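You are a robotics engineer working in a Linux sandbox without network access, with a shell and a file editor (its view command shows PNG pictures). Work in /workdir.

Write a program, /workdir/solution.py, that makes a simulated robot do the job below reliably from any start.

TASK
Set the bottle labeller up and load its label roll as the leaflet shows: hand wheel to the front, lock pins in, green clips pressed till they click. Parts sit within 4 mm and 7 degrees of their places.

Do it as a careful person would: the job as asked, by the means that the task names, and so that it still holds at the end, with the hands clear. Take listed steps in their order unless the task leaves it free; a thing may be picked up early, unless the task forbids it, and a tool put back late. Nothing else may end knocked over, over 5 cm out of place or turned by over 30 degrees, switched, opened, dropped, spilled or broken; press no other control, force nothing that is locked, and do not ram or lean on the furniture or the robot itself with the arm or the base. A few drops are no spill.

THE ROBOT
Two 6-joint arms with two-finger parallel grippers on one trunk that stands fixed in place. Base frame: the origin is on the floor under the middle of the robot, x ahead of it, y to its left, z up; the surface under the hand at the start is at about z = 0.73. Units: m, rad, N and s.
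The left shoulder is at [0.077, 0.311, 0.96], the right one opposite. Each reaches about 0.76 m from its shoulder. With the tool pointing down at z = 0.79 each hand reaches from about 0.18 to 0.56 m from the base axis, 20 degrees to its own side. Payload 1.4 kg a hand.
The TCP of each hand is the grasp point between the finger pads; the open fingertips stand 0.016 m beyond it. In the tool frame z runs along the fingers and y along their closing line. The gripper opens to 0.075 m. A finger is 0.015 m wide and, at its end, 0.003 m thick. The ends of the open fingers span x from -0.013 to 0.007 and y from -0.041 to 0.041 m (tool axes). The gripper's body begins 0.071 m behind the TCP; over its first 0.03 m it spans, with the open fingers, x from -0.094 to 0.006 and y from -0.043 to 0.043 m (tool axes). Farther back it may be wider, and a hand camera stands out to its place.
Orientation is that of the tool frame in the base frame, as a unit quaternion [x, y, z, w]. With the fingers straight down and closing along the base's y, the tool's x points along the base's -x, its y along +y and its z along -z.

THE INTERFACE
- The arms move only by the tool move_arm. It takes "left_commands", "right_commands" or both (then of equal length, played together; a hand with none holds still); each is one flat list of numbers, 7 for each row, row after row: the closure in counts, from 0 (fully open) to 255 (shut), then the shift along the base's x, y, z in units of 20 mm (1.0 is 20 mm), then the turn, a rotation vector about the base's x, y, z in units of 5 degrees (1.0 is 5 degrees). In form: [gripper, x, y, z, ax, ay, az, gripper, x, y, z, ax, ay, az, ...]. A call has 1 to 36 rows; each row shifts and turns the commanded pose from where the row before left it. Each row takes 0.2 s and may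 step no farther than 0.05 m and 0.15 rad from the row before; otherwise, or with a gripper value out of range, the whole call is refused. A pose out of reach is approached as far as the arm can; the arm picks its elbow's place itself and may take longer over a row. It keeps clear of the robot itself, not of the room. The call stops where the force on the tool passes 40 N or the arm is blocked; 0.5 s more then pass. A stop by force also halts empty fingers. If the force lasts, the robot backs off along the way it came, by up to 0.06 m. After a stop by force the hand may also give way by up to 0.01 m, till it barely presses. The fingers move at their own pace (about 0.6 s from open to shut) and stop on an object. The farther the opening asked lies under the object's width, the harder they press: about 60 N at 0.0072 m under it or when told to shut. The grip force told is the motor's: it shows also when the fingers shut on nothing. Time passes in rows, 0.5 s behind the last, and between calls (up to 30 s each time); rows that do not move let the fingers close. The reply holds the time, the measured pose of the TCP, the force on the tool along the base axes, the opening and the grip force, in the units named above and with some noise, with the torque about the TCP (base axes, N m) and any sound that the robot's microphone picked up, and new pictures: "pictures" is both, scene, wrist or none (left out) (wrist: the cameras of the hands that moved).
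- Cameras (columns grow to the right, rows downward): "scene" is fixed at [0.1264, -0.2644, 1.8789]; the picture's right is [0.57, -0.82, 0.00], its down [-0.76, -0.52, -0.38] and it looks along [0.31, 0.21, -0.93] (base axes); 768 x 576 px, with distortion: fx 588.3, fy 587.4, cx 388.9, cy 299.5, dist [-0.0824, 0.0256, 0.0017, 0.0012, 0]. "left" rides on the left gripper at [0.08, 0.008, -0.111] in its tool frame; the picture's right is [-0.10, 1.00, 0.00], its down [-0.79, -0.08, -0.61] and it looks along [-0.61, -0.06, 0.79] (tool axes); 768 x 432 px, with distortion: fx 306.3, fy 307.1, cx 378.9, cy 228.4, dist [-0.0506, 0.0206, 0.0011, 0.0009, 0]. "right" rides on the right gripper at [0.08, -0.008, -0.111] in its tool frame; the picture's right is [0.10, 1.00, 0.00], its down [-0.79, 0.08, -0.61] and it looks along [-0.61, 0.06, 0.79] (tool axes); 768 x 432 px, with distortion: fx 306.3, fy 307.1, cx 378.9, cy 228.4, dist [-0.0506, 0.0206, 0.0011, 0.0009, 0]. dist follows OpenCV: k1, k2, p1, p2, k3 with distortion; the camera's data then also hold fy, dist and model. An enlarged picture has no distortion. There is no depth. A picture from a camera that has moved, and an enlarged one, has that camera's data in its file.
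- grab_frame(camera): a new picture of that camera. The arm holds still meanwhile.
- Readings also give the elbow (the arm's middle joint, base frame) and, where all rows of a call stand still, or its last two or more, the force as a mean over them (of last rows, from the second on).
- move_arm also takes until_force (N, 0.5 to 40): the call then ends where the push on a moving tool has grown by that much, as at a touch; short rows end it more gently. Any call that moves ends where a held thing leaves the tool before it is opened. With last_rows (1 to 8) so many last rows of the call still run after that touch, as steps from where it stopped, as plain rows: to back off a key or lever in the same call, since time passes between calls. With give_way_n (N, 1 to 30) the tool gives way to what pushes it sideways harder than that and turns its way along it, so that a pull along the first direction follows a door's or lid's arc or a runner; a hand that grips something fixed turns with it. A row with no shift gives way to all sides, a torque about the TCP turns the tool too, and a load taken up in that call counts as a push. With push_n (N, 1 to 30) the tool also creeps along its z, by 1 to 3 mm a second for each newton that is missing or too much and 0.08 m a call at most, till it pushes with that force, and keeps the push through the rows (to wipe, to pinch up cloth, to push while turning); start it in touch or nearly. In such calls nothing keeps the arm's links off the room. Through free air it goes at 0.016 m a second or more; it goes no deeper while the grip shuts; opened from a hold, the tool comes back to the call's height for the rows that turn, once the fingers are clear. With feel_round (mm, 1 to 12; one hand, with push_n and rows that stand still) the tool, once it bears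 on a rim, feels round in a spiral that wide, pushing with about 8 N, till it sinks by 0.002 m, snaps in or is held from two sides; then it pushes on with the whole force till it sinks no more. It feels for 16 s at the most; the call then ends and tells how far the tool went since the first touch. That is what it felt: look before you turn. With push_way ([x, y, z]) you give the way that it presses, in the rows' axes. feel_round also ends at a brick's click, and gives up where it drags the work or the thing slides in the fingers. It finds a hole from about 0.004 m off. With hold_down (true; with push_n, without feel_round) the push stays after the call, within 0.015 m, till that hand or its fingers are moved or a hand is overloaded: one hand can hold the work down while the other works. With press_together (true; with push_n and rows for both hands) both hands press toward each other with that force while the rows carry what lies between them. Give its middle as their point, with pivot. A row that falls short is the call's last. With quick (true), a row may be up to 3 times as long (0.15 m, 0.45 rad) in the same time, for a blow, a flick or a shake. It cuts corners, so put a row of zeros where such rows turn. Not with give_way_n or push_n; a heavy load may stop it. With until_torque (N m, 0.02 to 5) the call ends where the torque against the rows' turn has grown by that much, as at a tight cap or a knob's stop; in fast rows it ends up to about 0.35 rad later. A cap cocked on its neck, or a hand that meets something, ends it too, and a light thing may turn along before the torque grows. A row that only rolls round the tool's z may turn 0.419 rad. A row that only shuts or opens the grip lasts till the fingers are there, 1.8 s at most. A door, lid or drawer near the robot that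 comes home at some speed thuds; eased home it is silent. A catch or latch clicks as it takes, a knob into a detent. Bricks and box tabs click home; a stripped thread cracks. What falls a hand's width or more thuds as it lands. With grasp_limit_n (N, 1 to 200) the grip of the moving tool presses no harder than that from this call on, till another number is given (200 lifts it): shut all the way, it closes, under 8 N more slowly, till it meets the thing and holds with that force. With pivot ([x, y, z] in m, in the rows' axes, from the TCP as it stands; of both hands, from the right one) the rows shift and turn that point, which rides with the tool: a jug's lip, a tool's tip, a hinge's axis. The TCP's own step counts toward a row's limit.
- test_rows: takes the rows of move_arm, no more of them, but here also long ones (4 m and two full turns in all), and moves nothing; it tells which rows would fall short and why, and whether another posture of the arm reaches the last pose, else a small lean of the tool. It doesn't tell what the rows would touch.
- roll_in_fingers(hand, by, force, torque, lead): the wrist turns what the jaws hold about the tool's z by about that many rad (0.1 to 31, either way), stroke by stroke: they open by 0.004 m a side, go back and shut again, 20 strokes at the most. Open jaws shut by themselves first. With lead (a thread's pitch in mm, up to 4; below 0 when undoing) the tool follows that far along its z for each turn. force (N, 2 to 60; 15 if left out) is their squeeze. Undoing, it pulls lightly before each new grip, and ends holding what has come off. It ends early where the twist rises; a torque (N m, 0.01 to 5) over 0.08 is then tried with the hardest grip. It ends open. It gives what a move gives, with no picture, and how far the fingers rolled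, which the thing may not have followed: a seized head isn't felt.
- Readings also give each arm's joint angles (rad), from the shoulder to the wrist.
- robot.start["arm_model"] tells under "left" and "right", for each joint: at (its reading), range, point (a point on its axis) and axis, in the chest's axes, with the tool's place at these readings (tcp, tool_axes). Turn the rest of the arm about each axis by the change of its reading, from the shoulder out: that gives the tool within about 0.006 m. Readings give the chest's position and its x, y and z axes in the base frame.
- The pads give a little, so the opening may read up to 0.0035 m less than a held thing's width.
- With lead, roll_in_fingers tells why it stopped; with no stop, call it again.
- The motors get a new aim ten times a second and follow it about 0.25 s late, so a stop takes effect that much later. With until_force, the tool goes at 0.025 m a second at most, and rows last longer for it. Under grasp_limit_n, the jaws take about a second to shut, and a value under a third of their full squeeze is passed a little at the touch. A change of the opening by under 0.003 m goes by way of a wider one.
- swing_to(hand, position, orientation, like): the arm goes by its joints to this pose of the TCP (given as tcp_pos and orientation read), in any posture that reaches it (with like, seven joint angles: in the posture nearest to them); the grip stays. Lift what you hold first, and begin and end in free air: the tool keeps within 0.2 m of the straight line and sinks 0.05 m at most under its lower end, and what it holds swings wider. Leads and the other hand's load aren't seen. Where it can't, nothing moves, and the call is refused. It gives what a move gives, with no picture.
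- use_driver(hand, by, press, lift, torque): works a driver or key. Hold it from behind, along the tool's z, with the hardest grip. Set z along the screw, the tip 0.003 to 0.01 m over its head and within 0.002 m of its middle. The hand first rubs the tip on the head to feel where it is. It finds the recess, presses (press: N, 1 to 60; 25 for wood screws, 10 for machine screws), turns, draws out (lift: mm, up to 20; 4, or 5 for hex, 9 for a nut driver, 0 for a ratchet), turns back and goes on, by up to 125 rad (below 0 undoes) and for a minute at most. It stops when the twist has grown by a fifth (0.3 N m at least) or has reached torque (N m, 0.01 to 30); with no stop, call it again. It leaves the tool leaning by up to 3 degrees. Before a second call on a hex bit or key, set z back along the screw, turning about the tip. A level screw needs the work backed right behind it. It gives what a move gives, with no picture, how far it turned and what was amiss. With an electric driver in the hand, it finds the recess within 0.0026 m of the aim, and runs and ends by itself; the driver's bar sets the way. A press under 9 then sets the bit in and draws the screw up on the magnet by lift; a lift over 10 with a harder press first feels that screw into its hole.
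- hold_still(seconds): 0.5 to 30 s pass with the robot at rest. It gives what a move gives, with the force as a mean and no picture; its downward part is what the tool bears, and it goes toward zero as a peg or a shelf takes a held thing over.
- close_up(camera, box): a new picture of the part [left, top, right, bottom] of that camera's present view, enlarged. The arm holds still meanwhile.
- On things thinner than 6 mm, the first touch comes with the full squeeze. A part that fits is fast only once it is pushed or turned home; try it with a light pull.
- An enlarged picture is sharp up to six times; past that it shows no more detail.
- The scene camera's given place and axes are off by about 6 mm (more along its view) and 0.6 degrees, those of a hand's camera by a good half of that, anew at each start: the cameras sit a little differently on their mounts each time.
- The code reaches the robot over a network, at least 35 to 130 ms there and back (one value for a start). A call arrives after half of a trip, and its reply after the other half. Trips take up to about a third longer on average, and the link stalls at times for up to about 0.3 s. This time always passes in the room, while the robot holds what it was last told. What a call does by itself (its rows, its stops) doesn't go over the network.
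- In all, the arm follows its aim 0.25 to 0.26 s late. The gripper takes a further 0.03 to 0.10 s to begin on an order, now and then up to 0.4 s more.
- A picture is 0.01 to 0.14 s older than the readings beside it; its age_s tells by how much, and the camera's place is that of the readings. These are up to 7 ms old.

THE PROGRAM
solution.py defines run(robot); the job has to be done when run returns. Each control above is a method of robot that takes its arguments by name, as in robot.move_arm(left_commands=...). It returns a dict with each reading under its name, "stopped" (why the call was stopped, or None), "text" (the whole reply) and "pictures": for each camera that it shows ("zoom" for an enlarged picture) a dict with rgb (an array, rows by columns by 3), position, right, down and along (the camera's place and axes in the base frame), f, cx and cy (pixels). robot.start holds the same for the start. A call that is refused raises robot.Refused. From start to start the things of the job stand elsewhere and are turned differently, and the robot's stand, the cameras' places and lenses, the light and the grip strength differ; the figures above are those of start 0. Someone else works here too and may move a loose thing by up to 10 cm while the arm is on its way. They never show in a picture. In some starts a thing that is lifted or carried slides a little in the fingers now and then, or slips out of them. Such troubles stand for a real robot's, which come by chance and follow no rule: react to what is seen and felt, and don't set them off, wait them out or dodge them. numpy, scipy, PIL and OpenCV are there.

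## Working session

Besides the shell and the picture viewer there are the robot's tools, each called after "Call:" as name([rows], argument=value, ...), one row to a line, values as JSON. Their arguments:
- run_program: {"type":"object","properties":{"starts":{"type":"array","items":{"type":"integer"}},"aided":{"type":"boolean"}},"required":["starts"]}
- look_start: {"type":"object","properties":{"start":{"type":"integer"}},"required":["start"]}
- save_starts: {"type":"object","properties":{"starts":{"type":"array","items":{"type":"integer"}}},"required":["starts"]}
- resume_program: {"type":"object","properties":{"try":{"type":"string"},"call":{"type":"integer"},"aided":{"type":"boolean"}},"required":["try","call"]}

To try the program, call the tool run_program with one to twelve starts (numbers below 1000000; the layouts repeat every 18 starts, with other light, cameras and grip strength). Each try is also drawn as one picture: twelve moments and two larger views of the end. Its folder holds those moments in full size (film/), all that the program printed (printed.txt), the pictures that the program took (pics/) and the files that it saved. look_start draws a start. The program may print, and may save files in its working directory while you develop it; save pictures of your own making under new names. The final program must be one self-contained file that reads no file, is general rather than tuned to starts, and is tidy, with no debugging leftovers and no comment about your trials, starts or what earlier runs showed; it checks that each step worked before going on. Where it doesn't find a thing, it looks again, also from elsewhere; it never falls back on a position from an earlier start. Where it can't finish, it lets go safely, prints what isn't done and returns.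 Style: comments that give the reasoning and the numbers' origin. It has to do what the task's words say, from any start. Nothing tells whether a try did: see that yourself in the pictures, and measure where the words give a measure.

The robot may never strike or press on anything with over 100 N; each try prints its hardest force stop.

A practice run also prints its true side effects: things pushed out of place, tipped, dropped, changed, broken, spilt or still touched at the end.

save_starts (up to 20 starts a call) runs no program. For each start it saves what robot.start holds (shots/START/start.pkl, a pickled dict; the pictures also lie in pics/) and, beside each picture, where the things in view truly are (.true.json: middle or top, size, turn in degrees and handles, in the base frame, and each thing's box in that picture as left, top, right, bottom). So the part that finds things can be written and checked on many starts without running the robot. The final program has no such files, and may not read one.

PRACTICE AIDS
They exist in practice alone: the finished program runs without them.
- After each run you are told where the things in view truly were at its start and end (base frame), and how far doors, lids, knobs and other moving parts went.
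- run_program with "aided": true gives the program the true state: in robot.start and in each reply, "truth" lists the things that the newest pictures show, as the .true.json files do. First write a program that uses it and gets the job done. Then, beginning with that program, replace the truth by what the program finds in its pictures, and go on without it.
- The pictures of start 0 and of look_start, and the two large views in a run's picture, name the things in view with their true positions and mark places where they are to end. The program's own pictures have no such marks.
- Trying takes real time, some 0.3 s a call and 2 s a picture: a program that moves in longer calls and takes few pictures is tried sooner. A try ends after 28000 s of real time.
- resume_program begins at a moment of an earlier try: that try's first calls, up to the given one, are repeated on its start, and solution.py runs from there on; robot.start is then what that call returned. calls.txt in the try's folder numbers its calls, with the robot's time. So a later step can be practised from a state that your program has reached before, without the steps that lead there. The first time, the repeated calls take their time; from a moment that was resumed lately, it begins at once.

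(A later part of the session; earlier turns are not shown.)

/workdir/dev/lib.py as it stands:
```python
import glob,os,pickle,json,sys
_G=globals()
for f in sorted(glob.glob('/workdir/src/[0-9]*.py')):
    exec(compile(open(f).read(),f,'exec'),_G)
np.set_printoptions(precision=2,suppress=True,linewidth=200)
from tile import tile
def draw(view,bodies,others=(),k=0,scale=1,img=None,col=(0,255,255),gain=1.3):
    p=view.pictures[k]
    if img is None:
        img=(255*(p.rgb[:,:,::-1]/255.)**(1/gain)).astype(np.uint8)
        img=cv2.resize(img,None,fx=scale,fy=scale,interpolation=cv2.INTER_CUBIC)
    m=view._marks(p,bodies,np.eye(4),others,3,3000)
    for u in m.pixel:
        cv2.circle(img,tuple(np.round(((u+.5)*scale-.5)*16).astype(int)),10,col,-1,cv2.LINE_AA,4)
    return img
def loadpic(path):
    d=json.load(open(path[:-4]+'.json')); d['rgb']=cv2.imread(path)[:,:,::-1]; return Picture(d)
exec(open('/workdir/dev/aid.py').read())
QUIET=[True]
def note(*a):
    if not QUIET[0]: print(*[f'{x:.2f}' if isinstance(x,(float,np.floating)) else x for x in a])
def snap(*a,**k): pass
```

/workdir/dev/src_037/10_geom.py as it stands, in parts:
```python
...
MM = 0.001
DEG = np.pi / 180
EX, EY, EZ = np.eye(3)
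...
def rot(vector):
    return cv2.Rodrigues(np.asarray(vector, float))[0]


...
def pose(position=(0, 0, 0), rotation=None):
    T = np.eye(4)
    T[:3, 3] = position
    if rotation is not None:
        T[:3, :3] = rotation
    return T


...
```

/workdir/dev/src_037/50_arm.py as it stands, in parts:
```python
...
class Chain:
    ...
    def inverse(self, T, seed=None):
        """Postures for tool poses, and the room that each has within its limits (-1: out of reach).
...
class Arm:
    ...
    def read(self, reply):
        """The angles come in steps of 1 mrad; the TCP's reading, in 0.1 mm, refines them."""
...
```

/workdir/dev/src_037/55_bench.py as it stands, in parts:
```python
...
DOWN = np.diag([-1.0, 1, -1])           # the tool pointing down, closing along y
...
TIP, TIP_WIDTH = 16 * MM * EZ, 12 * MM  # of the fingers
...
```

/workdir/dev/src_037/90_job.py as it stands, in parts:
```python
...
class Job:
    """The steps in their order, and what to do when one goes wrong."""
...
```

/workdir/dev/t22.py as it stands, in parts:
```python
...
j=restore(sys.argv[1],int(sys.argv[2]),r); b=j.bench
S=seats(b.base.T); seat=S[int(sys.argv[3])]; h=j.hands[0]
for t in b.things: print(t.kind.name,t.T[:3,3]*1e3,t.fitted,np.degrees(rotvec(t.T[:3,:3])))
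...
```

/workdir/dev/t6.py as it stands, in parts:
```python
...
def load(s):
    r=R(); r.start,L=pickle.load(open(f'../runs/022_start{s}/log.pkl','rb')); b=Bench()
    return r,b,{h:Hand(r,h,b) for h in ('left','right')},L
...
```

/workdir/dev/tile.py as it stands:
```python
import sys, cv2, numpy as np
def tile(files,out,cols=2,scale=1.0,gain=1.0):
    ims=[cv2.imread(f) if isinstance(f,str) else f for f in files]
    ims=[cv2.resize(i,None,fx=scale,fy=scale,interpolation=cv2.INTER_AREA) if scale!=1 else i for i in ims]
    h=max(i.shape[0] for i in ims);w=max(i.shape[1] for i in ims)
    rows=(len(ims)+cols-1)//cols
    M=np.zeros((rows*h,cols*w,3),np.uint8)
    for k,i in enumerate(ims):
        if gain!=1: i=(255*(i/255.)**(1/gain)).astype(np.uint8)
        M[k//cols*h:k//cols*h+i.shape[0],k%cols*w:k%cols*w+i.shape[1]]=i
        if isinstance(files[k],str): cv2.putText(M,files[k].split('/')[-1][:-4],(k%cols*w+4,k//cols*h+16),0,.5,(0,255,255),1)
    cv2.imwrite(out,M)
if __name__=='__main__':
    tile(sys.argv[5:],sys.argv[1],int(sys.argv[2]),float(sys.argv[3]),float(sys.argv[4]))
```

```bash
cd /workdir; n=$(grep -n "MISHAP" runs/037_start145/log.txt | cut -d: -f1 | head -1); grep -n "FOUND green" runs/037_start145/log.txt; sed -n "$((n-22)),$((n+50))p" runs/037_start145/log.txt | grep -v "^fingers" | cut -c1-170
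```

```text
32:FOUND green clip [ 557.2 -281.6  743.3] TRUE
45:FOUND green clip [ 621.3 -249.1  744.8] TRUE
48:FOUND green clip [ 556.4 -279.5  745.1] TRUE
493:FOUND green clip [ 580.1 -274.8  761.2] FALSE? 34
523:FOUND green clip [ 582.5 -129.8  796.9] FALSE? 132
530:FOUND green clip [ 556.5 -279.6  746.7] TRUE
bearings 0.80 392 [-1.  -1.2  0.9 -0.1  0.2 -0.1]
  snap 60
   truth-est [-5.2  2.4  0.5] elbow 1.38
seen [ 1.7  0.4  1.   0.  -0.1 -0.2]
bearings 0.80 595 [ 0.7 -0.5  1.1  0.1 -0.3  0.6]
ways [138]
sight green clip 0.96 seen 0.75 tint 0.74 0.06 [ 584.5 -130.6  797.6] [ 3.   0.2  1.1  0.2 -0.2  0.1]
  snap 61
FINAL rear clip [ 3.   0.2  1.1  0.2 -0.2  0.1]
bearings 0.63 489 [10.8  6.9 22.   1.4 -4.7 -0.1]
HEARD 'snap'
press 1.50 [-4.0, 0.1, 8.0] [ 8.8  3.7 20.8]
bearings 0.25 569 [-1.6 -1.3 -1.4  0.4  0.6  1.3]
bearings 0.10 302 [ 0.5 -3.7  1.4 -0.2 -0.   0.1]
ways [-168]
sight green clip 0.27 seen 1.00 tint 0.03 0.00 [ 588.2 -124.9  805.9] [ 3.7  5.7  8.3 -0.2 -0.6 -1.7]
  snap 62
ways [206, 24, -132, -45]
sight green clip 0.94 seen 1.00 tint 1.00 0.01 [ 580.1 -274.8  761.2] [-2.4  5.8  4.8  2.8 -0.6  2.3]
FOUND green clip [ 580.1 -274.8  761.2] FALSE? 34
MISHAP rear clip the green clip is not where it was
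== checkpoint m_rear_clip call 491 t 707.70 cpu 186 04:47:29
route rear clip 1.21 right rear clip
plan 0.74 40.00
bearings 0.52 1098 [-4.4 -2.1 -7.1 -0.   0.8 -0.2]
bearings 0.57 362 [ 0.3  2.2  8.5  0.6 -0.6 -0.3]
ways [-11, -51, -100, -123]
sight green clip 0.57 seen 0.75 tint 0.75 0.05 [ 579.7 -277.6  751.6] [-0.4 -2.8 -9.7  0.1  2.2  1.6]
  snap 63
ways [-79]
sight green clip 0.44 seen 1.00 tint 0.98 0.04 [ 566.3 -278.   749.8] [10.   2.5  4.6  0.5  0.7  0.1]
ways [-92, -375, -276, 28]
sight green clip 0.71 seen 1.00 tint 0.00 0.00 [ 581.4 -282.1  755.5] [  2.6  -4.3   3.8   1.1 -60.3  -1.1]
ways [-130, 29, -284, -287]
sight green clip 0.72 seen 1.00 tint 0.00 0.00 [ 589.6 -281.2  750.9] [  2.9   0.    3.6  -5.8 -57.5   3.8]
ways [-156, -75, -64, -28]
sight green clip 0.60 seen 1.00 tint 0.00 1.00 [ 592.3 -135.9  813. ] [  3.   -4.1   4.9   1.7 -85.    2.3]
ways [-87, -311, -217, 21]
sight green clip 0.70 seen 1.00 tint 0.00 0.02 [ 583.8 -279.8  753. ] [  5.1  -2.    1.4   1.9 -60.1  -0.6]
ways [-83, -126, -217, -316]
sight green clip 0.42 seen 1.00 tint 0.00 0.56 [ 593.8 -281.5  754.3] [ 7.1 -0.3  7.  -1.2 -4.3 -1.1]
ways [-92, -70, -63, -25]
sight green clip 0.60 seen 1.00 tint 0.00 1.00 [ 591.3 -134.4  812.3] [  2.   -2.5   4.2   2.  -84.8   2.5]
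MISHAP rear clip the green clip is not where it was
== checkpoint m_rear_clip call 507 t 720.50 cpu 201 04:48:18
bearings 0.86 761 [ -6.3 -15.8  -3.3   0.3  -0.1   0.4]
ways [94]
sight green clip 0.90 seen 0.77 tint 0.86 0.05 [ 582.5 -129.8  796.9] [1.7 2.2 0.  1.4 1.7 4.4]
FOUND green clip [ 582.5 -129.8  796.9] FALSE? 132
bearings 0.81 694 [-3.2 12.2 -6.9 -0.4 -0.2  0.1]
bearings 0.69 702 [ 0.8 -1.  -0.9  0.1 -0.3  0.1]
bearings 0.79 720 [ 1.8  0.  -2.9 -0.  -0.2 -0. ]
bearings 0.79 637 [ 1.1 -1.  -7.7  0.2 -0.8 -0. ]
ways [120, -87, -66, 39]
sight green clip 0.93 seen 0.98 tint 1.00 0.07 [ 556.5 -279.6  746.7] [0.5 1.6 0.5 1.5 0.8 1. ]
FOUND green clip [ 556.5 -279.6  746.7] TRUE
route rear clip 2.22 right rear clip
plan 2.22 40.00
bearings 0.81 654 [-1.3 -0.5  0.7 -0.   0.  -0. ]
ways [130]
sight green clip 0.94 seen 0.80 tint 0.80 0.05 [ 580.7 -131.1  796.8] [-1.8 -1.3 -0.1  0.6  0.1  0.8]
  snap 64
plan 2.07 40.00
bearings 0.76 555 [-0.9  1.3 -0.2 -0.1 -0.   0.3]
ways [131]
sight green clip 0.93 seen 0.79 tint 0.69 0.06 [ 580.8 -131.3  796.8] [ 0.1 -0.2 -0.   0.  -0.2  0.4]
  snap 65
== checkpoint p_rear_clip call 530 t 780.70 cpu 215 04:49:20
```

```bash
cd /workdir; cat src/40_vision.py; ls runs/037_start145 | head -50; ls runs/037_start145/pics | wc -l
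```

```text
# ---------------------------------------------------------------------------------------------
# Vision: shapes are fitted to the edges and colours of a picture
# ---------------------------------------------------------------------------------------------

class Picture:
    """A camera's picture with its lens model, and what is computed from it when first needed."""
    BINS = 8        # edge directions told apart

    def __init__(self, data):
        axes = np.column_stack([data['right'], data['down'], data['along']])
        self.given = pose(data['position'], Rotation.from_matrix(axes).as_matrix())
        self.rgb = np.ascontiguousarray(data['rgb'])
        self.size = np.array(self.rgb.shape[1::-1])
        self.focal = np.array([data['f'], data.get('fy', data['f'])], float)
        self.centre = np.array([data['cx'], data['cy']], float)
        self.dist = np.array(data.get('dist', np.zeros(5)), float)
        self.masks = {}

    def project(self, points):
        """Pixels of points in the camera's frame; what is behind it lands outside the picture."""
        depth = np.maximum(points[..., 2], 1e-3)
        x, y = (np.clip(points[..., k] / depth, -2, 2) for k in (0, 1))
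        k1, k2, p1, p2 = self.dist[:4]
        r2 = x * x + y * y
        gain = 1 + (k1 + k2 * r2) * r2
        bent = [x * gain + 2 * p1 * x * y + p2 * (r2 + 2 * x * x),
                y * gain + 2 * p2 * x * y + p1 * (r2 + 2 * y * y)]
        return np.stack(bent, -1) * self.focal + self.centre

    def inside(self, pixels, border=3):
        return ((pixels >= border) & (pixels < self.size - 1 - border)).all(-1)

    @cached_property
    def gradients(self):
        """Slopes of log brightness and of two colour ratios: they don't change with the exposure."""
        smooth = cv2.GaussianBlur(self.rgb.astype(np.float32), (0, 0), 0.9)
        r, g, b = cv2.split(np.log(smooth + 0.2 * smooth.mean()))
        channels = cv2.merge([0.3 * r + 0.55 * g + 0.15 * b, r - g, 0.8 * (b - g)])
        return [cv2.Scharr(channels, cv2.CV_32F, *order) / 32 for order in ((1, 0), (0, 1))]

    @cached_property
    def grain(self):
        """The slope that noise alone gives: most of a picture is smooth."""
        gx, gy = (g[::3, ::3] for g in self.gradients)
        return max(float(np.sqrt(np.median((gx * gx + gy * gy).sum(2)))), 0.003)

    @cached_property
    def edge_distances(self):
        """For each direction, how far every pixel is from the nearest edge that runs that way."""
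        gx, gy = self.gradients
        xx, yy, xy = ((a * b).sum(2) for a, b in ((gx, gx), (gy, gy), (gx, gy)))
        angle = 0.5 * np.arctan2(2 * xy, xx - yy)
        slope = np.sqrt(xx + yy) * (100 / self.grain)
        dx, dy = (np.clip(slope * f(angle), -3e4, 3e4).astype(np.int16) for f in (np.cos, np.sin))
        edges = cv2.Canny(dx, dy, 220, 350, L2gradient=True) > 0        # 2.2 and 3.5 times the grain
        turn = angle * self.BINS / np.pi
        maps = []
        for k in range(self.BINS):
            alike = np.abs((turn - k + self.BINS / 2) % self.BINS - self.BINS / 2) < 0.95
            maps.append(cv2.distanceTransform((~(edges & alike)).astype(np.uint8), cv2.DIST_L2, 3))
        return np.minimum(np.stack(maps), 1e3)

    @cached_property
    def hsv(self):
        """Hue (degrees), saturation, and brightness as a multiple of the picture's bright parts."""
        smooth = cv2.GaussianBlur(self.rgb.astype(np.float32), (0, 0), 0.8)
        hue, saturation, value = cv2.split(cv2.cvtColor(smooth, cv2.COLOR_RGB2HSV))
        return hue, saturation, value / np.percentile(value[::4, ::4], 85)

    def mask(self, colour):
        if colour not in self.masks:
            hue, saturation, value = self.hsv
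            (middle, width), (pale, rich), (dark, bright) = COLOURS[colour]
            self.masks[colour] = ((np.abs((hue - middle + 180) % 360 - 180) <= width)
                                  & (saturation >= pale) & (saturation <= rich)
                                  & (value >= dark) & (value <= bright))
        return self.masks[colour]


class Body:
    """A shape in a pose."""

    def __init__(self, shape, T, margin=0.7 * MM):
        self.shape, self.T = shape, T
        self.margin = margin        # how much more than itself it may hide of other things

    def at(self, T):
        return Body(self.shape, T, self.margin)


class Marks:
    """The visible edge samples of some bodies in one picture, in the camera's frame."""

    def __init__(self, picture, camera, bodies, others, spacing, most):
        eye = camera[:3, 3]
        columns = []
        for body in bodies:
            point, tangent, out, colour, faced = body.shape.samples(apply(inv(body.T), eye))
            T = inv(camera) @ body.T
            columns.append((apply(T, point[faced]), tangent[faced] @ T[:3, :3].T,
                            out[faced] @ T[:3, :3].T, colour[faced]))
        point, tangent, out, colour = (np.concatenate(c) for c in zip(*columns))
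        pixel = picture.project(point)
        run = picture.project(point + Shape.STEP * MM * tangent) - pixel
        length = np.linalg.norm(run, axis=1) * (picture.inside(pixel) & (point[:, 2] > 0.03))
        spacing = max(spacing, length.sum() / (1.6 * most))
        keep = np.flatnonzero(np.diff(np.floor(np.cumsum(length) / spacing), prepend=0) > 0)

        def clear_of(hiding, keep, margin=None):
            for body in hiding:
                T = inv(body.T) @ camera
                keep = keep[~body.shape.hides(apply(T, point[keep]), T[:3, 3], margin or body.margin)]
            return keep

        shown = clear_of(bodies, keep, -0.3 * MM)
        keep = clear_of(others, shown)
        self.seen = np.mean(length > 0) * len(keep) / max(len(shown), 1)       # the share that is in plain view
        self.picture, self.point, self.pixel = picture, point[keep], pixel[keep]
        self.normal = unit(run[keep])[:, ::-1] * (1, -1)
        side = ((picture.project(self.point + MM * out[keep]) - self.pixel) * self.normal).sum(1)
        self.normal[side < 0] *= -1
        self.outline = side != 0
        self.colour = np.where(self.outline, colour[keep], 0).astype(int)

    def jacobian(self, pivot):
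        """How the samples move across their edges, in pixels, for a shift and a turn about the pivot."""
        n = self.normal * self.picture.focal / self.point[:, 2:]
        g = np.column_stack([n, -(n * self.point[:, :2]).sum(1) / self.point[:, 2]])
        return np.hstack([g, np.cross(self.point - pivot, g)])

    def scores(self, deltas, pivot, blur):
        """Mean agreement with the picture, 0 to about 1, for each of many trial motions."""
        R = Rotation.from_rotvec(deltas[:, 3:]).as_matrix().astype(np.float32)
        points = (self.point - pivot).astype(np.float32) @ R.transpose(0, 2, 1)
        pixel = self.picture.project(points + (pivot + deltas[:, None, :3]).astype(np.float32))

        def index(at):
            at = np.clip(at + 0.5, 0, self.picture.size - 1).astype(np.int32)
            return at[..., 1], at[..., 0]

        bins = np.round(np.arctan2(self.normal[:, 1], self.normal[:, 0]) * Picture.BINS / np.pi)
        distance = self.picture.edge_distances[(bins.astype(int) % Picture.BINS, *index(pixel))]
        score = np.exp(-0.5 * (distance / blur) ** 2)
        for colour in set(self.colour) - {0}:
            own = self.colour == colour
            mask, step = self.picture.mask(colour), self.normal[own] * np.clip(blur, 2.5, 6)
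            within, beyond = (mask[index(pixel[:, own] + side * step)] for side in (-1, 1))
            score[:, own] += within * (1 - 0.5 * beyond) - 0.5
        return np.where(self.picture.inside(pixel), score, 0.2).mean(1)

    def crossings(self, reach):
        """Edges across each sample's normal: their offsets in pixels and their strengths, 0 to 1."""
        steps = np.arange(-reach - 1, reach + 2)
        tangent = self.normal[:, ::-1] * (1, -1)
        line = self.pixel[:, None] + steps[:, None] * self.normal[:, None]
        gx, gy = (sum(cv2.remap(g, (line + s * tangent[:, None]).astype(np.float32), None, cv2.INTER_LINEAR)
                      for s in (-1.5, 0, 1.5)) / 3 for g in self.picture.gradients)
        across, along = (np.linalg.norm(gx * d[:, :1, None] + gy * d[:, 1:, None], axis=2)
                         for d in (self.normal, tangent))
        before, here, after = across[:, :-2], across[:, 1:-1], across[:, 2:]
        peak = (here > before) & (here >= after) & (along[:, 1:-1] < 0.6 * here)
        offset = steps[1:-1] + 0.5 * (before - after) / np.minimum(before - 2 * here + after, -1e-9)
        rise = np.maximum(here / self.picture.grain - 1.5, 0)
        return np.where(peak, offset, 0), peak * rise / (rise + 3)


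class View:
    """Pictures taken from one place, the camera's pose, and the bodies that ride with the camera."""
    SCATTER = 2.0       # px; an edge is found to 0.5 px, but neighbouring samples share their bias
    FAIR_SHARE = 0.62   # a true match has about 0.9 of its samples on edges, a false one up to 0.5

    def __init__(self, pictures, camera, riders=()):
        self.pictures, self.camera, self.riders = pictures, camera, list(riders)    # riders: in its frame

    def _frame(self, bodies, covariance, pivot):
        pivot = bodies[0].T[:3, 3] if pivot is None else pivot
        B = np.kron(np.eye(2), self.camera[:3, :3])
        return apply(inv(self.camera), pivot), B, B.T @ covariance @ B

    def _marks(self, picture, bodies, motion, others, spacing, most):
        placed = [body.at(self.camera @ motion @ inv(self.camera) @ body.T) for body in bodies]
        riders = [rider.at(self.camera @ rider.T) for rider in self.riders]
        return Marks(picture, self.camera, placed, [*others, *riders], spacing, most)

    def seen(self, body, others):
        """The share of a body's edges that is in plain view."""
        return self._marks(self.pictures[0], [body], np.eye(4), others, 2, 200).seen

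    def clear(self, points, others):
        """Which points are in the picture and not hidden?"""
        clear = self.pictures[0].inside(self.pictures[0].project(apply(inv(self.camera), points)))
        for body in [*others, *(rider.at(self.camera @ rider.T) for rider in self.riders)]:
            T = inv(body.T)
            clear[clear] = ~body.shape.hides(apply(T, points[clear]), apply(T, self.camera[:3, 3]), body.margin)
        return clear

    def tint(self, body, others, colour):
        """How much of what is seen of a body has this colour."""
        points = apply(body.T, body.shape.filling)
        picture = self.pictures[-1]
        pixels = picture.project(apply(inv(self.camera), points[self.clear(points, others)]))
        pixels = pixels[picture.inside(pixels)].round().astype(int)
        return picture.mask(colour)[pixels[:, 1], pixels[:, 0]].sum() / max(len(pixels), 20)

    def search(self, bodies, covariance, others=(), pivot=None, picture=0):
        """The rigid motion of the bodies, within the covariance, that matches the picture best, and its
        score. Random trials are narrowed down as the edges are blurred less and less."""
        pivot, _, prior = self._frame(bodies, covariance, pivot)
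        marks = self._marks(self.pictures[picture], bodies, np.eye(4), others, 3, 220)
        if len(marks.point) < 12:
            return np.eye(4), 0.0
        rng = np.random.default_rng(0)
        J = marks.jacobian(pivot)
        stiffness, weight = J.T @ J / len(J), np.linalg.inv(prior)
        wander = np.sqrt(np.trace(stiffness @ prior))
        blurs = [b for b in (9, 6, 4, 2.7) if b < wander / 1.5] + [1.8, 1.3]

        def rate(deltas, blur):
            return marks.scores(deltas, pivot, blur) - 0.003 * ((deltas @ weight) * deltas).sum(1)

        best = rng.standard_normal((int(np.clip(80 * wander, 200, 2500)), 6)) @ np.linalg.cholesky(prior).T
        best[0] = 0
        best = best[np.argsort(-rate(best, blurs[0]))]
        for level, blur in enumerate(blurs):
            best = best[:max(24 >> level, 4)]
            root = np.linalg.cholesky(np.linalg.inv(2 * weight + stiffness * 8 / blur ** 2))
            for _ in range(4):
                trials = best[:, None] + rng.standard_normal((len(best), 24, 6)) @ root.T
                trials[:, 0] = best
                rates = rate(trials.reshape(-1, 6), blur).reshape(len(best), -1)
                best = trials[np.arange(len(best)), rates.argmax(1)][np.argsort(-rates.max(1))]
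        # A few edges match anywhere, so what is mostly hidden scores less.
        return self.camera @ twist(best[0], pivot) @ inv(self.camera), float(rates.max()) * min(marks.seen / 0.6, 1)

    def refine(self, bodies, covariance, others=(), pivot=None, start=None):
        """Robust least squares on the edges. Returns the motion, its covariance, the share of the samples
        that lie on an edge, and their number."""
        pivot, B, prior = self._frame(bodies, covariance, pivot)
        # Blur and light make a thing look a little thicker or thinner. That is a seventh unknown, or it
        # would be taken for a change of distance.
        weight = block_diag(np.linalg.inv(prior), (0.15 * MM) ** -2)
        delta = np.zeros(6)
        if start is not None:
            motion = inv(self.camera) @ start @ self.camera
            delta = np.r_[apply(motion, pivot) - pivot, rotvec(motion[:3, :3])]
        for widths in ((3, 2.2, 1.6), (1.6, 1.3, 1.1), (1.1, 1.1)):
            marks = [self._marks(p, bodies, twist(delta, pivot), others, 3, 700) for p in self.pictures]
            marks = [m for m in marks if len(m.point)]
            if sum(len(m.point) for m in marks) < 12:
                return np.eye(4), covariance, 0.0, 0
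            scale = np.concatenate([m.picture.focal[0] / m.point[:, 2] for m in marks])     # px a metre
            J = np.column_stack([np.vstack([m.jacobian(pivot + delta[:3]) for m in marks]),
                                 scale * np.concatenate([m.outline for m in marks])])
            offset, strength = (np.vstack(c) for c in zip(*(m.crossings(7) for m in marks)))
            slack = np.hypot(0.9, 0.25 * MM * scale)        # bevels and model errors grow with the scale
            step, rows = np.zeros(7), np.arange(len(J))
            for width in widths:
                miss = (offset - (J @ step)[:, None]) / (width * slack[:, None])
                merit = strength * np.exp(-0.5 * miss ** 2)
                choice = merit.argmax(1)
                w = merit[rows, choice] / (self.SCATTER * slack) ** 2
                information = weight + J.T @ (J * w[:, None])
                step = np.linalg.solve(information, J.T @ (w * offset[rows, choice]) - weight[:, :6] @ delta)
            delta = np.r_[delta[:3] + step[:3], rotvec(rot(step[3:6]) @ rot(delta[3:]))]
        share = float(np.mean(merit[rows, choice] > 0.15))
        return (self.camera @ twist(delta, pivot) @ inv(self.camera),
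                B @ np.linalg.inv(information)[:6, :6] @ B.T, share, len(J))

    def fit(self, bodies, covariance, others=(), pivot=None):
        """A search and then a refinement; `others` may hide the bodies."""
        start, _ = self.search(bodies, covariance, others, pivot)
        return self.refine(bodies, covariance, others, pivot, start)

    def seek(self, shape, rests, places, blur=4):
        """The ten likeliest rough poses of a shape that lies in one of these ways and places."""
        picture, camera = self.pictures[0], self.camera
        found = []
        cells = np.unique(np.floor(places[:, :2] / 0.1), axis=0, return_inverse=True)[1].ravel()
        for cell in set(cells):         # within 10 cm the same edges are in view
            spots = places[cells == cell]
            middle = spots.mean(0)
            deltas = np.pad((spots - middle) @ camera[:3, :3], ((0, 0), (0, 3)))
            for rest in rests:
                marks = Marks(picture, camera, [Body(shape, shifted(rest, middle))], (), 3, 70)
                if len(marks.point) >= 12:
                    scores = marks.scores(deltas, np.zeros(3), blur)
                    found.append((scores.max(), shifted(rest, spots[scores.argmax()])))
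        return [T for score, T in sorted(found, key=lambda row: -row[0])[:10] if score > 0.45]

    def rank(self, shape, guesses, doubt, others):
        """The scores and poses that a search from each guess leads to, the best first."""
        found = [(*self.search([Body(shape, T)], doubt, others), T) for T in guesses]
        return sorted(((score, motion @ T) for motion, score, T in found), key=lambda row: -row[0])

    def locate(self, shape, rests, places, doubt, others=(), blur=4):
        """The pose of a large thing, most of which has to be in view; or None."""
        for _, T in self.rank(shape, self.seek(shape, rests, places, blur), doubt, others)[:2]:
            motion, _, share, count = self.refine([Body(shape, T)], doubt, others)
            note('locate', share, count, (motion @ T)[:3, 3] / MM)
            if share > self.FAIR_SHARE and count > 250:         # samples are 3 px apart: a picture's width of edges
                return motion @ T
        return None


calls.txt
cp_106.pkl
cp_137.pkl
cp_207.pkl
cp_239.pkl
cp_257.pkl
cp_296.pkl
cp_312.pkl
cp_376.pkl
cp_393.pkl
cp_427.pkl
cp_442.pkl
cp_491.pkl
cp_507.pkl
cp_53.pkl
cp_530.pkl
cp_545.pkl
cp_601.pkl
cp_615.pkl
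cp_639.pkl
cp_656.pkl
cp_686.pkl
cp_700.pkl
cp_71.pkl
cp_725.pkl
cp_738.pkl
cp_759.pkl
cp_774.pkl
cp_810.pkl
cp_827.pkl
cp_852.pkl
film
film.png
log.txt
pics
printed.txt
prof.out
s001.jpg
s002.jpg
s003.jpg
s004.jpg
s005.jpg
s006.jpg
s007.jpg
s008.jpg
s009.jpg
s010.jpg
s011.jpg
s012.jpg
s013.jpg
612
```

```bash
cd /workdir; python3 - <<'E'
import glob,re,numpy as np
rows=[]
for f in sorted(glob.glob('runs/03[67]_*/log.txt')):
    for i,l in enumerate(open(f)):
        if l.startswith('bearings'):
            v=[float(x) for x in re.findall(r'-?\d+\.?\d*',l)]
            rows.append((f,i+1,*v))
A=np.array([r[2:] for r in rows]); print(len(A))
d=np.linalg.norm(A[:,2:5],axis=1); a=np.linalg.norm(A[:,5:8],axis=1)
for lo,hi in ((0,.5),(.5,.58),(.58,.62),(.62,.66),(.66,.7),(.7,.75),(.75,.8),(.8,1.1)):
    m=(A[:,0]>=lo)&(A[:,0]<hi); print(lo,hi,m.sum(),np.percentile(d[m],[50,90,99,100]).round(1) if m.any() else '',np.percentile(a[m],[50,90,99,100]).round(1) if m.any() else '')
for r,x,y in zip(rows,d,a):
    if (r[2]<0.62) or (x>9 and r[2]<0.75): print(r[0][5:17],r[1:],round(x,1),round(y,1))
E
```

```text
2710
0 0.5 2 [3.2 3.8 4.  4. ] [0.9 1.4 1.5 1.5]
0.5 0.58 4 [5.1 8.7 8.8 8.8] [0.7 0.9 0.9 0.9]
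0.58 0.62 14 [1.2 2.2 2.7 2.7] [0.6 1.  1.1 1.1]
0.62 0.66 30 [ 1.5  3.2 19.8 25.5] [0.4 1.  4.  4.9]
0.66 0.7 69 [1.2 2.6 7.  7.4] [0.3 0.8 1.1 1.2]
0.7 0.75 201 [1.6 4.3 9.  9.6] [0.3 0.8 1.3 1.7]
0.75 0.8 542 [ 1.3  4.5 10.1 12.7] [0.3 0.7 1.1 1.5]
0.8 1.1 1848 [ 1.1  3.2  8.8 17.3] [0.2 0.5 1.1 3.1]
036_start125 (200, 0.61, 1114.0, 0.2, -0.3, 1.1, -0.1, 0.6, 0.0) 1.2 0.6
036_start125 (244, 0.6, 883.0, -2.1, -0.7, -1.0, 0.4, -0.2, -0.1) 2.4 0.5
036_start125 (249, 0.59, 874.0, 0.2, 0.4, -0.1, 0.1, -0.1, 0.1) 0.5 0.2
036_start126 (200, 0.61, 1083.0, 0.3, 0.0, 0.7, -0.1, 0.7, -0.0) 0.8 0.7
036_start126 (242, 0.6, 791.0, 0.5, -0.9, 0.6, 0.1, 0.1, 0.0) 1.2 0.1
036_start126 (247, 0.58, 808.0, -1.5, 0.1, -0.1, -0.3, -0.5, -0.5) 1.5 0.8
036_start127 (126, 0.74, 886.0, 2.6, 1.5, 8.5, -0.4, 0.1, -0.5) 9.0 0.6
036_start127 (431, 0.61, 554.0, -0.4, 0.8, 1.4, 0.2, -1.0, 0.1) 1.7 1.0
036_start128 (205, 0.61, 1171.0, 0.1, 0.5, 0.5, -0.2, 0.7, 0.3) 0.7 0.8
036_start130 (248, 0.6, 871.0, -0.6, -0.7, 0.6, 0.0, 0.1, 0.1) 1.1 0.1
036_start130 (253, 0.58, 871.0, -0.6, 0.5, -1.1, 0.1, -0.9, -0.2) 1.3 0.9
036_start134 (44, 0.74, 614.0, -1.4, -9.1, -2.6, 0.6, 1.0, 0.7) 9.6 1.4
037_start136 (690, 0.59, 1154.0, 0.8, 0.6, 0.5, -0.0, 0.1, 0.0) 1.1 0.1
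037_start137 (206, 0.55, 1105.0, 0.6, 0.2, 1.4, -0.0, -0.0, 0.0) 1.5 0.0
037_start139 (878, 0.7, 1559.0, -5.0, -7.6, -1.0, 0.7, 0.3, 0.4) 9.2 0.9
037_start143 (261, 0.6, 840.0, -0.2, 0.1, 0.3, 0.1, 0.4, -0.1) 0.4 0.4
037_start144 (318, 0.53, 1166.0, -1.1, -0.3, -0.7, -0.2, -0.4, 0.2) 1.3 0.5
037_start145 (482, 0.63, 489.0, 10.8, 6.9, 22.0, 1.4, -4.7, -0.1) 25.5 4.9
037_start145 (486, 0.25, 569.0, -1.6, -1.3, -1.4, 0.4, 0.6, 1.3) 2.5 1.5
037_start145 (487, 0.1, 302.0, 0.5, -3.7, 1.4, -0.2, -0.0, 0.1) 4.0 0.2
037_start145 (499, 0.52, 1098.0, -4.4, -2.1, -7.1, -0.0, 0.8, -0.2) 8.6 0.8
037_start145 (500, 0.57, 362.0, 0.3, 2.2, 8.5, 0.6, -0.6, -0.3) 8.8 0.9
037_start145 (686, 0.59, 1137.0, 2.2, 1.4, -0.8, -0.3, -0.3, 0.5) 2.7 0.7
037_start146 (224, 0.6, 1116.0, -0.0, -0.3, 1.6, -0.2, 1.0, -0.3) 1.6 1.1
```

```bash
cd /workdir/runs/037_start145; sed -n 470,492p calls.txt | cut -c1-150; ls pics | sed -n 250,330p | tr '\n' ' '
```

```text
470 688.3 s move_arm
471 688.4 s grab_frame
472 688.5 s close_up
473 691.4 s move_arm
474 692.5 s move_arm
475 693.5 s move_arm
476 694.5 s move_arm
477 695.6 s move_arm
478 696.6 s move_arm
479 698.0 s move_arm
480 699.1 s move_arm
481 700.1 s move_arm
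482 701.2 s move_arm
483 702.2 s move_arm
484 703.0 s move_arm
485 704.7 s move_arm
486 706.1 s move_arm
487 707.7 s move_arm
488 707.8 s grab_frame
489 708.0 s close_up
490 711.2 s grab_frame
491 711.3 s close_up
492 715.5 s move_arm
419_zoom.png 421_right.json 421_right.png 422_zoom.json 422_zoom.png 433_right.json 433_right.png 434_zoom.json 434_zoom.png 436_right.json 436_right.png 437_zoom.json 437_zoom.png 439_right.json 439_right.png 440_zoom.json 440_zoom.png 446_right.json 446_right.png 447_zoom.json 447_zoom.png 449_right.json 449_right.png 450_zoom.json 450_zoom.png 464_right.json 464_right.png 465_zoom.json 465_zoom.png 468_right.json 468_right.png 469_zoom.json 469_zoom.png 471_right.json 471_right.png 472_zoom.json 472_zoom.png 474_right.json 474_right.png 475_zoom.json 475_zoom.png 484_right.json 484_right.png 485_zoom.json 485_zoom.png 487_right.json 487_right.png 488_zoom.json 488_zoom.png 490_right.json 490_right.png 491_zoom.json 491_zoom.png 495_right.json 495_right.png 496_zoom.json 496_zoom.png 508_right.json 508_right.png 509_zoom.json 509_zoom.png 512_right.json 512_right.png 513_zoom.json 513_zoom.png 515_right.json 515_right.png 516_zoom.json 516_zoom.png 532_right.json 532_right.png 533_zoom.json 533_zoom.png 534_right.json 534_right.png 535_zoom.json 535_zoom.png 539_right.json 539_right.png 540_zoom.json 540_zoom.png 
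```

```bash
cd /workdir; python3 dev/tile.py /tmp/a.png 2 0.9 1.2 runs/037_start145/pics/{468_right,469_zoom,471_right,472_zoom,474_right,475_zoom}.png
```

```text
(no output)
```

View /tmp/a.png

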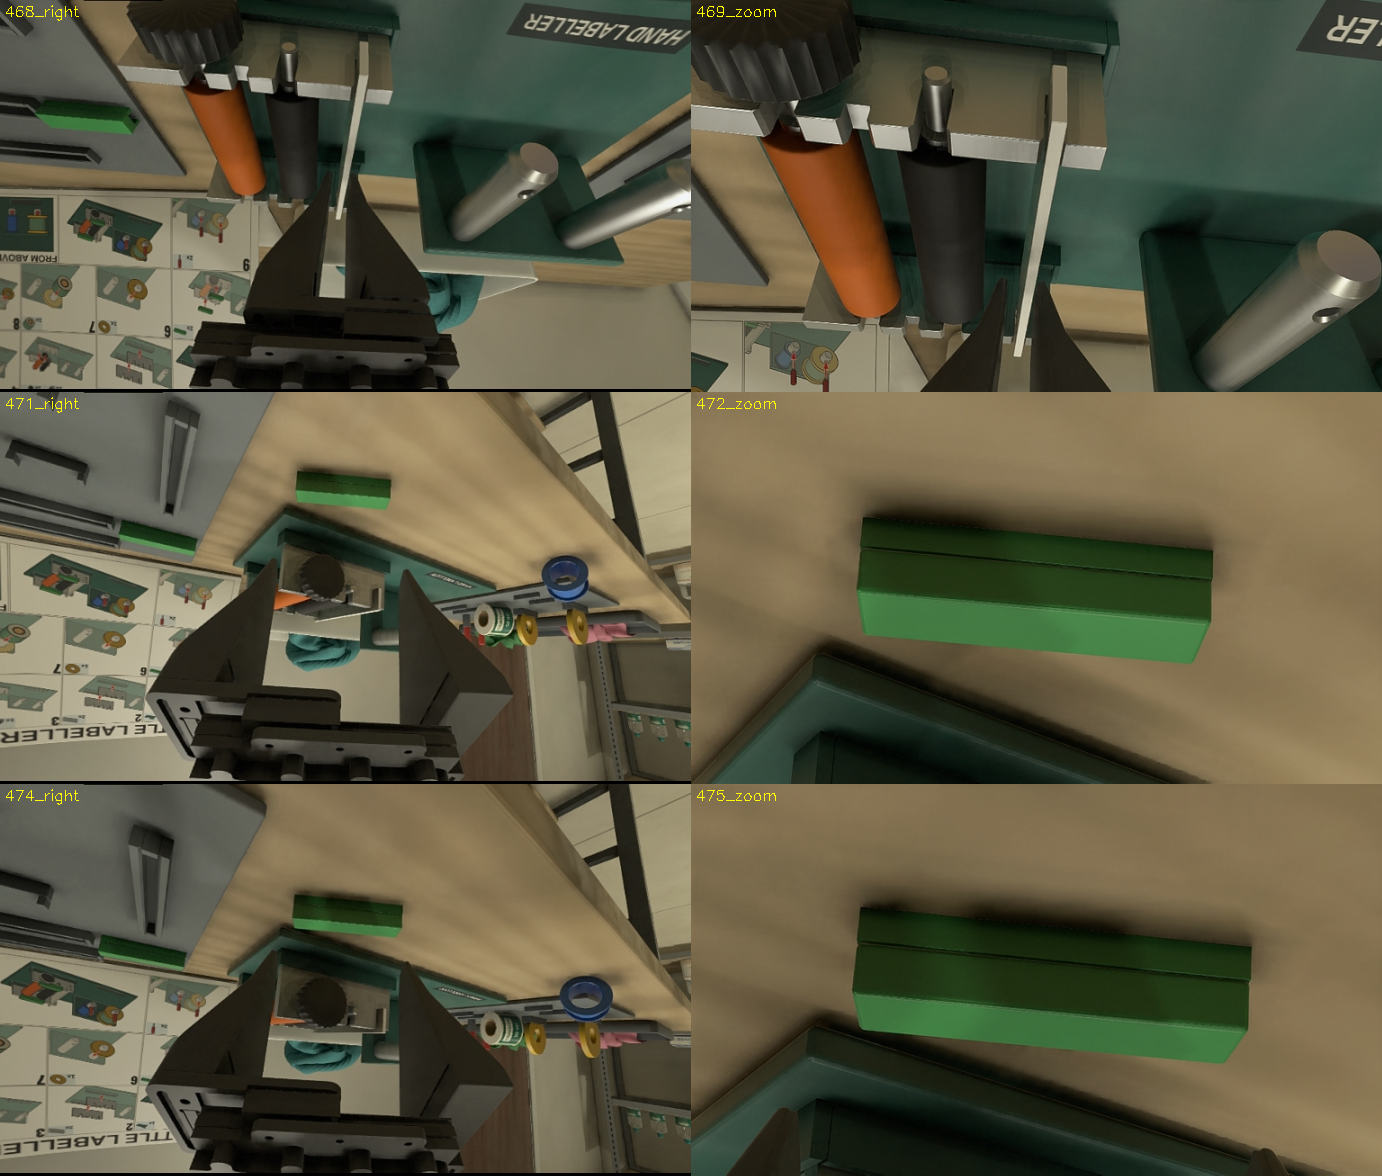

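```bash
cd /workdir; cat runs/037_start145/pics/471_right.json | head -c 600; echo; ls runs/037_start145/pics/*_right.png | awk -F/ '{print $NF}' | awk -F_ '$1>540 && $1<660' | tr '\n' ' '
```

```text
{"position": [0.2519, -0.2659, 0.8499], "right": [-0.547, 0.8359, 0.0444], "down": [0.293, 0.1415, 0.9456], "along": [0.7842, 0.5302, -0.3224], "f": 306.3, "cx": 378.9, "cy": 228.4, "fy": 307.1, "dist": [-0.0506, 0.0206, 0.0011, 0.0009, 0], "model": "radial", "age_s": 0.035}
541_right.png 543_right.png 545_right.png 547_right.png 549_right.png 551_right.png 555_right.png 556_right.png 559_right.png 568_right.png 569_right.png 572_right.png 575_right.png 578_right.png 581_right.png 591_right.png 594_right.png 597_right.png 604_right.png 634_right.png 638_right.png 641_right.png 649_right.png 
```

```bash
cd /workdir; python3 - <<'E'
import glob,re
d='runs/037_start145'
calls=[l.split() for l in open(d+'/calls.txt')]
g=[c for c in calls if c[-1] in('grab_frame','close_up')]
p=sorted(glob.glob(d+'/pics/*.png'),key=lambda f:int(f.split('/')[-1].split('_')[0]))
p=[f for f in p if not f.split('/')[-1].startswith('000')]
print(len(g),len(p))
for c,f in zip(g,p):
    if 455<int(c[0])<492: print(c,f)
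E
```

```text
303 303
['464', '679.8', 's', 'grab_frame'] runs/037_start145/pics/508_right.png
['465', '679.9', 's', 'close_up'] runs/037_start145/pics/509_zoom.png
['468', '684.2', 's', 'grab_frame'] runs/037_start145/pics/512_right.png
['469', '684.4', 's', 'close_up'] runs/037_start145/pics/513_zoom.png
['471', '688.4', 's', 'grab_frame'] runs/037_start145/pics/515_right.png
['472', '688.5', 's', 'close_up'] runs/037_start145/pics/516_zoom.png
['488', '707.8', 's', 'grab_frame'] runs/037_start145/pics/532_right.png
['489', '708.0', 's', 'close_up'] runs/037_start145/pics/533_zoom.png
['490', '711.2', 's', 'grab_frame'] runs/037_start145/pics/534_right.png
['491', '711.3', 's', 'close_up'] runs/037_start145/pics/535_zoom.png
```

```bash
cd /workdir; python3 dev/tile.py /tmp/a.png 2 0.9 1.2 runs/037_start145/pics/{512_right,513_zoom,515_right,516_zoom,532_right,533_zoom}.png
```

```text
(no output)
```

View /tmp/a.png

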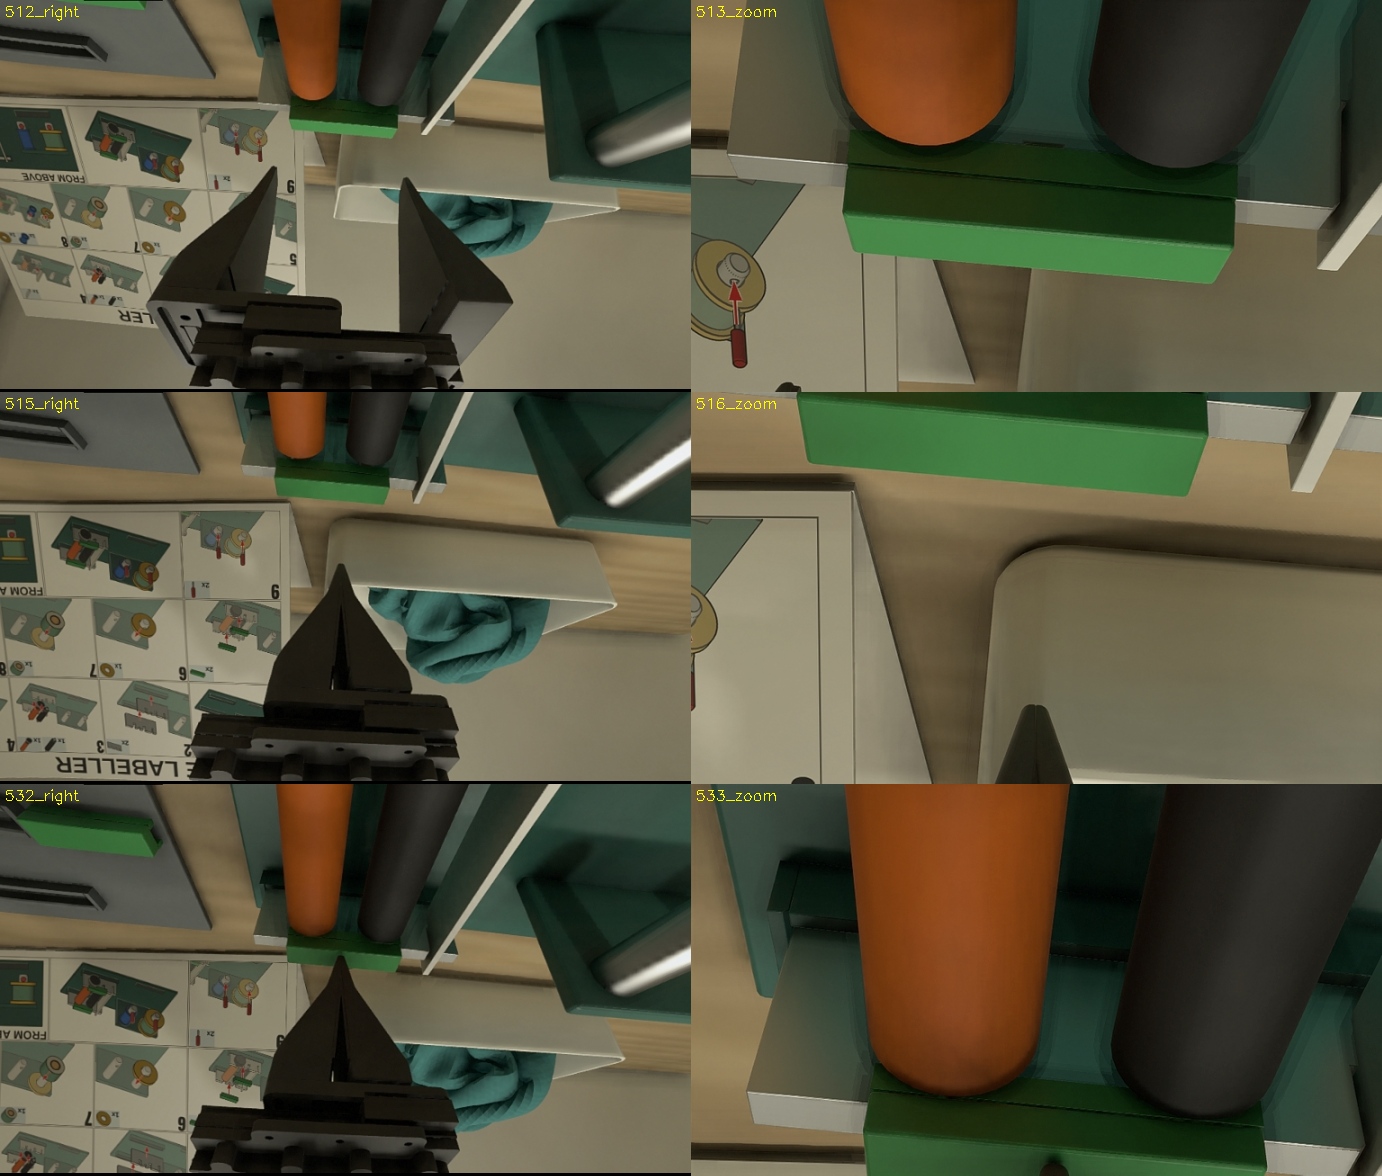

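```bash
cd /workdir/dev; cat > t31.py <<'E'
from lib import *
class R: pass
r=R(); r.start=pickle.load(open(f'../shots/1/start.pkl','rb')); j=Job(r)
h=j.hands[0]
for bx,by in ((0.47,0.075),(0.52,0.025),(0.52,-0.025),(0.52,-0.075),(0.52,-0.125)):
  for sx in (0.056,-0.056):
    top=np.array([bx+sx,by-0.103,0.8045]); out=[]
    for lean in (25,30,35,40,45):
        Rm=rot(-EY*lean*DEG)@DOWN; tip=TIP+TIP_WIDTH/2*EX
        out.append('%d: %s'%(lean,np.array([h.chain.inverse(pose(top+z*MM*EZ-Rm@tip,Rm))[0][2] for z in (30,22,0)])))
    print(bx,by,sx,*out)
E
sed -i 's/^np.set_printoptions(precision=2/np.set_printoptions(precision=2/' lib.py; python3 - <<'E'
s=open('t31.py').read().replace("h=j.hands[0]","h=j.hands[0]; np.set_printoptions(precision=2)")
open('t31.py','w').write(s)
E
python3 t31.py; cd ..; python3 - <<'E'
import glob,re
for f in sorted(glob.glob('runs/03[67]_*/log.txt')):
    L=open(f).read().split('\n'); out=[]
    for i,l in enumerate(L):
        if re.match('FINAL (rear|front) clip',l):
            plan=[x for x in L[:i] if x.startswith('plan')][-1].split()[-1]
            el=[x for x in L[:i] if 'elbow' in x][-1].split()[-1]
            b=L[i+1] if L[i+1].startswith('bearings') else '-'
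            v=[float(x) for x in re.findall(r'-?\d+\.?\d*',b)]
            pr=[x for x in L[i+1:i+8] if x.startswith('press')]
            out.append('%s lean %s el %s dz %s n%d'%(l[6:10],plan[:2],el,v[4] if v else '-',len(pr)))
    print(f[5:17],' | '.join(out))
E
```

```text
0.47 0.075 0.056 25: [0.96 0.99 1.04] 30: [1.15 1.17 1.21] 35: [1.31 1.33 1.36] 40: [1.45 1.46 1.49] 45: [1.57 1.58 1.61]
0.47 0.075 -0.056 25: [1.62 1.63 1.67] 30: [1.72 1.74 1.77] 35: [1.82 1.83 1.86] 40: [1.91 1.92 1.95] 45: [2.   2.01 2.04]
0.52 0.025 0.056 25: [0.73 0.76 0.83] 30: [1.   1.02 1.06] 35: [1.19 1.21 1.24] 40: [1.35 1.36 1.4 ] 45: [1.49 1.5  1.53]
0.52 0.025 -0.056 25: [1.57 1.58 1.62] 30: [1.69 1.7  1.73] 35: [1.8  1.81 1.84] 40: [1.9  1.91 1.94] 45: [2.   2.01 2.04]
0.52 -0.025 0.056 25: [0.98 1.   1.05] 30: [1.18 1.2  1.24] 35: [1.35 1.37 1.4 ] 40: [1.5  1.51 1.54] 45: [1.63 1.64 1.66]
0.52 -0.025 -0.056 25: [1.71 1.72 1.76] 30: [1.82 1.84 1.87] 35: [1.93 1.95 1.98] 40: [2.04 2.05 2.08] 45: [2.14 2.15 2.17]
0.52 -0.075 0.056 25: [1.12 1.14 1.19] 30: [1.31 1.32 1.36] 35: [1.46 1.48 1.51] 40: [1.6  1.62 1.64] 45: [1.73 1.74 1.76]
0.52 -0.075 -0.056 25: [1.81 1.83 1.86] 30: [1.93 1.94 1.98] 35: [2.04 2.05 2.08] 40: [2.14 2.15 2.18] 45: [2.24 2.25 2.28]
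0.52 -0.125 0.056 25: [1.21 1.23 1.27] 30: [1.38 1.4  1.44] 35: [1.54 1.55 1.58] 40: [1.67 1.68 1.71] 45: [1.79 1.81 1.83]
0.52 -0.125 -0.056 25: [1.88 1.89 1.93] 30: [1.99 2.01 2.04] 35: [2.11 2.12 2.15] 40: [2.21 2.22 2.25] 45: [2.31 2.32 2.35]
036_start124 rear lean 35 el 1.58 dz 0.8 n1 | fron lean 30 el 1.93 dz -0.1 n1
036_start125 rear lean 30 el 1.53 dz 0.4 n1 | fron lean 30 el 2.12 dz 1.0 n1
036_start126 rear lean 35 el 1.33 dz - n0 | rear lean 35 el 1.34 dz 0.4 n1 | fron lean 30 el 1.72 dz -0.1 n1
036_start127 rear lean 40 el 1.38 dz 1.4 n1 | fron lean 30 el 1.76 dz -0.2 n1
036_start128 rear lean 35 el 1.50 dz 0.6 n2 | fron lean 30 el 1.87 dz 0.4 n1
036_start129 rear lean 30 el 1.43 dz 0.7 n1 | fron lean 40 el 2.22 dz -0.1 n1
036_start130 rear lean 35 el 1.55 dz -0.2 n1 | fron lean 25 el 1.83 dz -0.2 n1
036_start131 rear lean 30 el 1.47 dz 0.2 n2 | fron lean 30 el 2.10 dz 0.2 n1
036_start132 rear lean 35 el 1.32 dz 0.6 n1 | fron lean 30 el 1.83 dz 0.6 n1
036_start133 rear lean 35 el 1.57 dz 1.4 n1 | fron lean 30 el 1.93 dz 0.3 n1
036_start134 rear lean 40 el 1.49 dz -0.4 n1 | fron lean 30 el 1.83 dz 0.6 n1
036_start135 rear lean 40 el 1.44 dz 1.4 n1 | fron lean 30 el 1.71 dz -0.0 n1
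037_start136 rear lean 35 el 1.38 dz 0.9 n2 | fron lean 30 el 1.80 dz 0.2 n1
037_start137 rear lean 30 el 1.37 dz -0.2 n1 | fron lean 25 el 1.87 dz 0.1 n1
037_start138 rear lean 35 el 1.35 dz 0.8 n1 | fron lean 30 el 1.98 dz 0.4 n1
037_start139 rear lean 30 el 1.47 dz 0.7 n1 | fron lean 30 el 2.05 dz - n0 | fron lean 30 el 2.06 dz 0.6 n1
037_start140 rear lean 35 el 1.31 dz 0.4 n1 | fron lean 30 el 1.76 dz 0.8 n1
037_start141 rear lean 30 el 1.60 dz 0.8 n1 | fron lean 20 el 1.82 dz -0.3 n1
037_start142 rear lean 35 el 1.56 dz 0.2 n1 | fron lean 30 el 1.93 dz 0.3 n2
037_start143 rear lean 30 el 1.54 dz -0.1 n1 | fron lean 30 el 2.14 dz 1.1 n1
037_start144 rear lean 35 el 1.04 dz - n0 | fron lean 30 el 1.80 dz 0.4 n1
037_start145 rear lean 40 el 1.38 dz 22.0 n1 | fron lean 30 el 1.76 dz -0.3 n1
037_start146 rear lean 35 el 1.45 dz -0.1 n1 | fron lean 30 el 1.85 dz 0.5 n1
037_start147 rear lean 30 el 1.40 dz 0.4 n2 | fron lean 40 el 2.19 dz 0.0 n1
```

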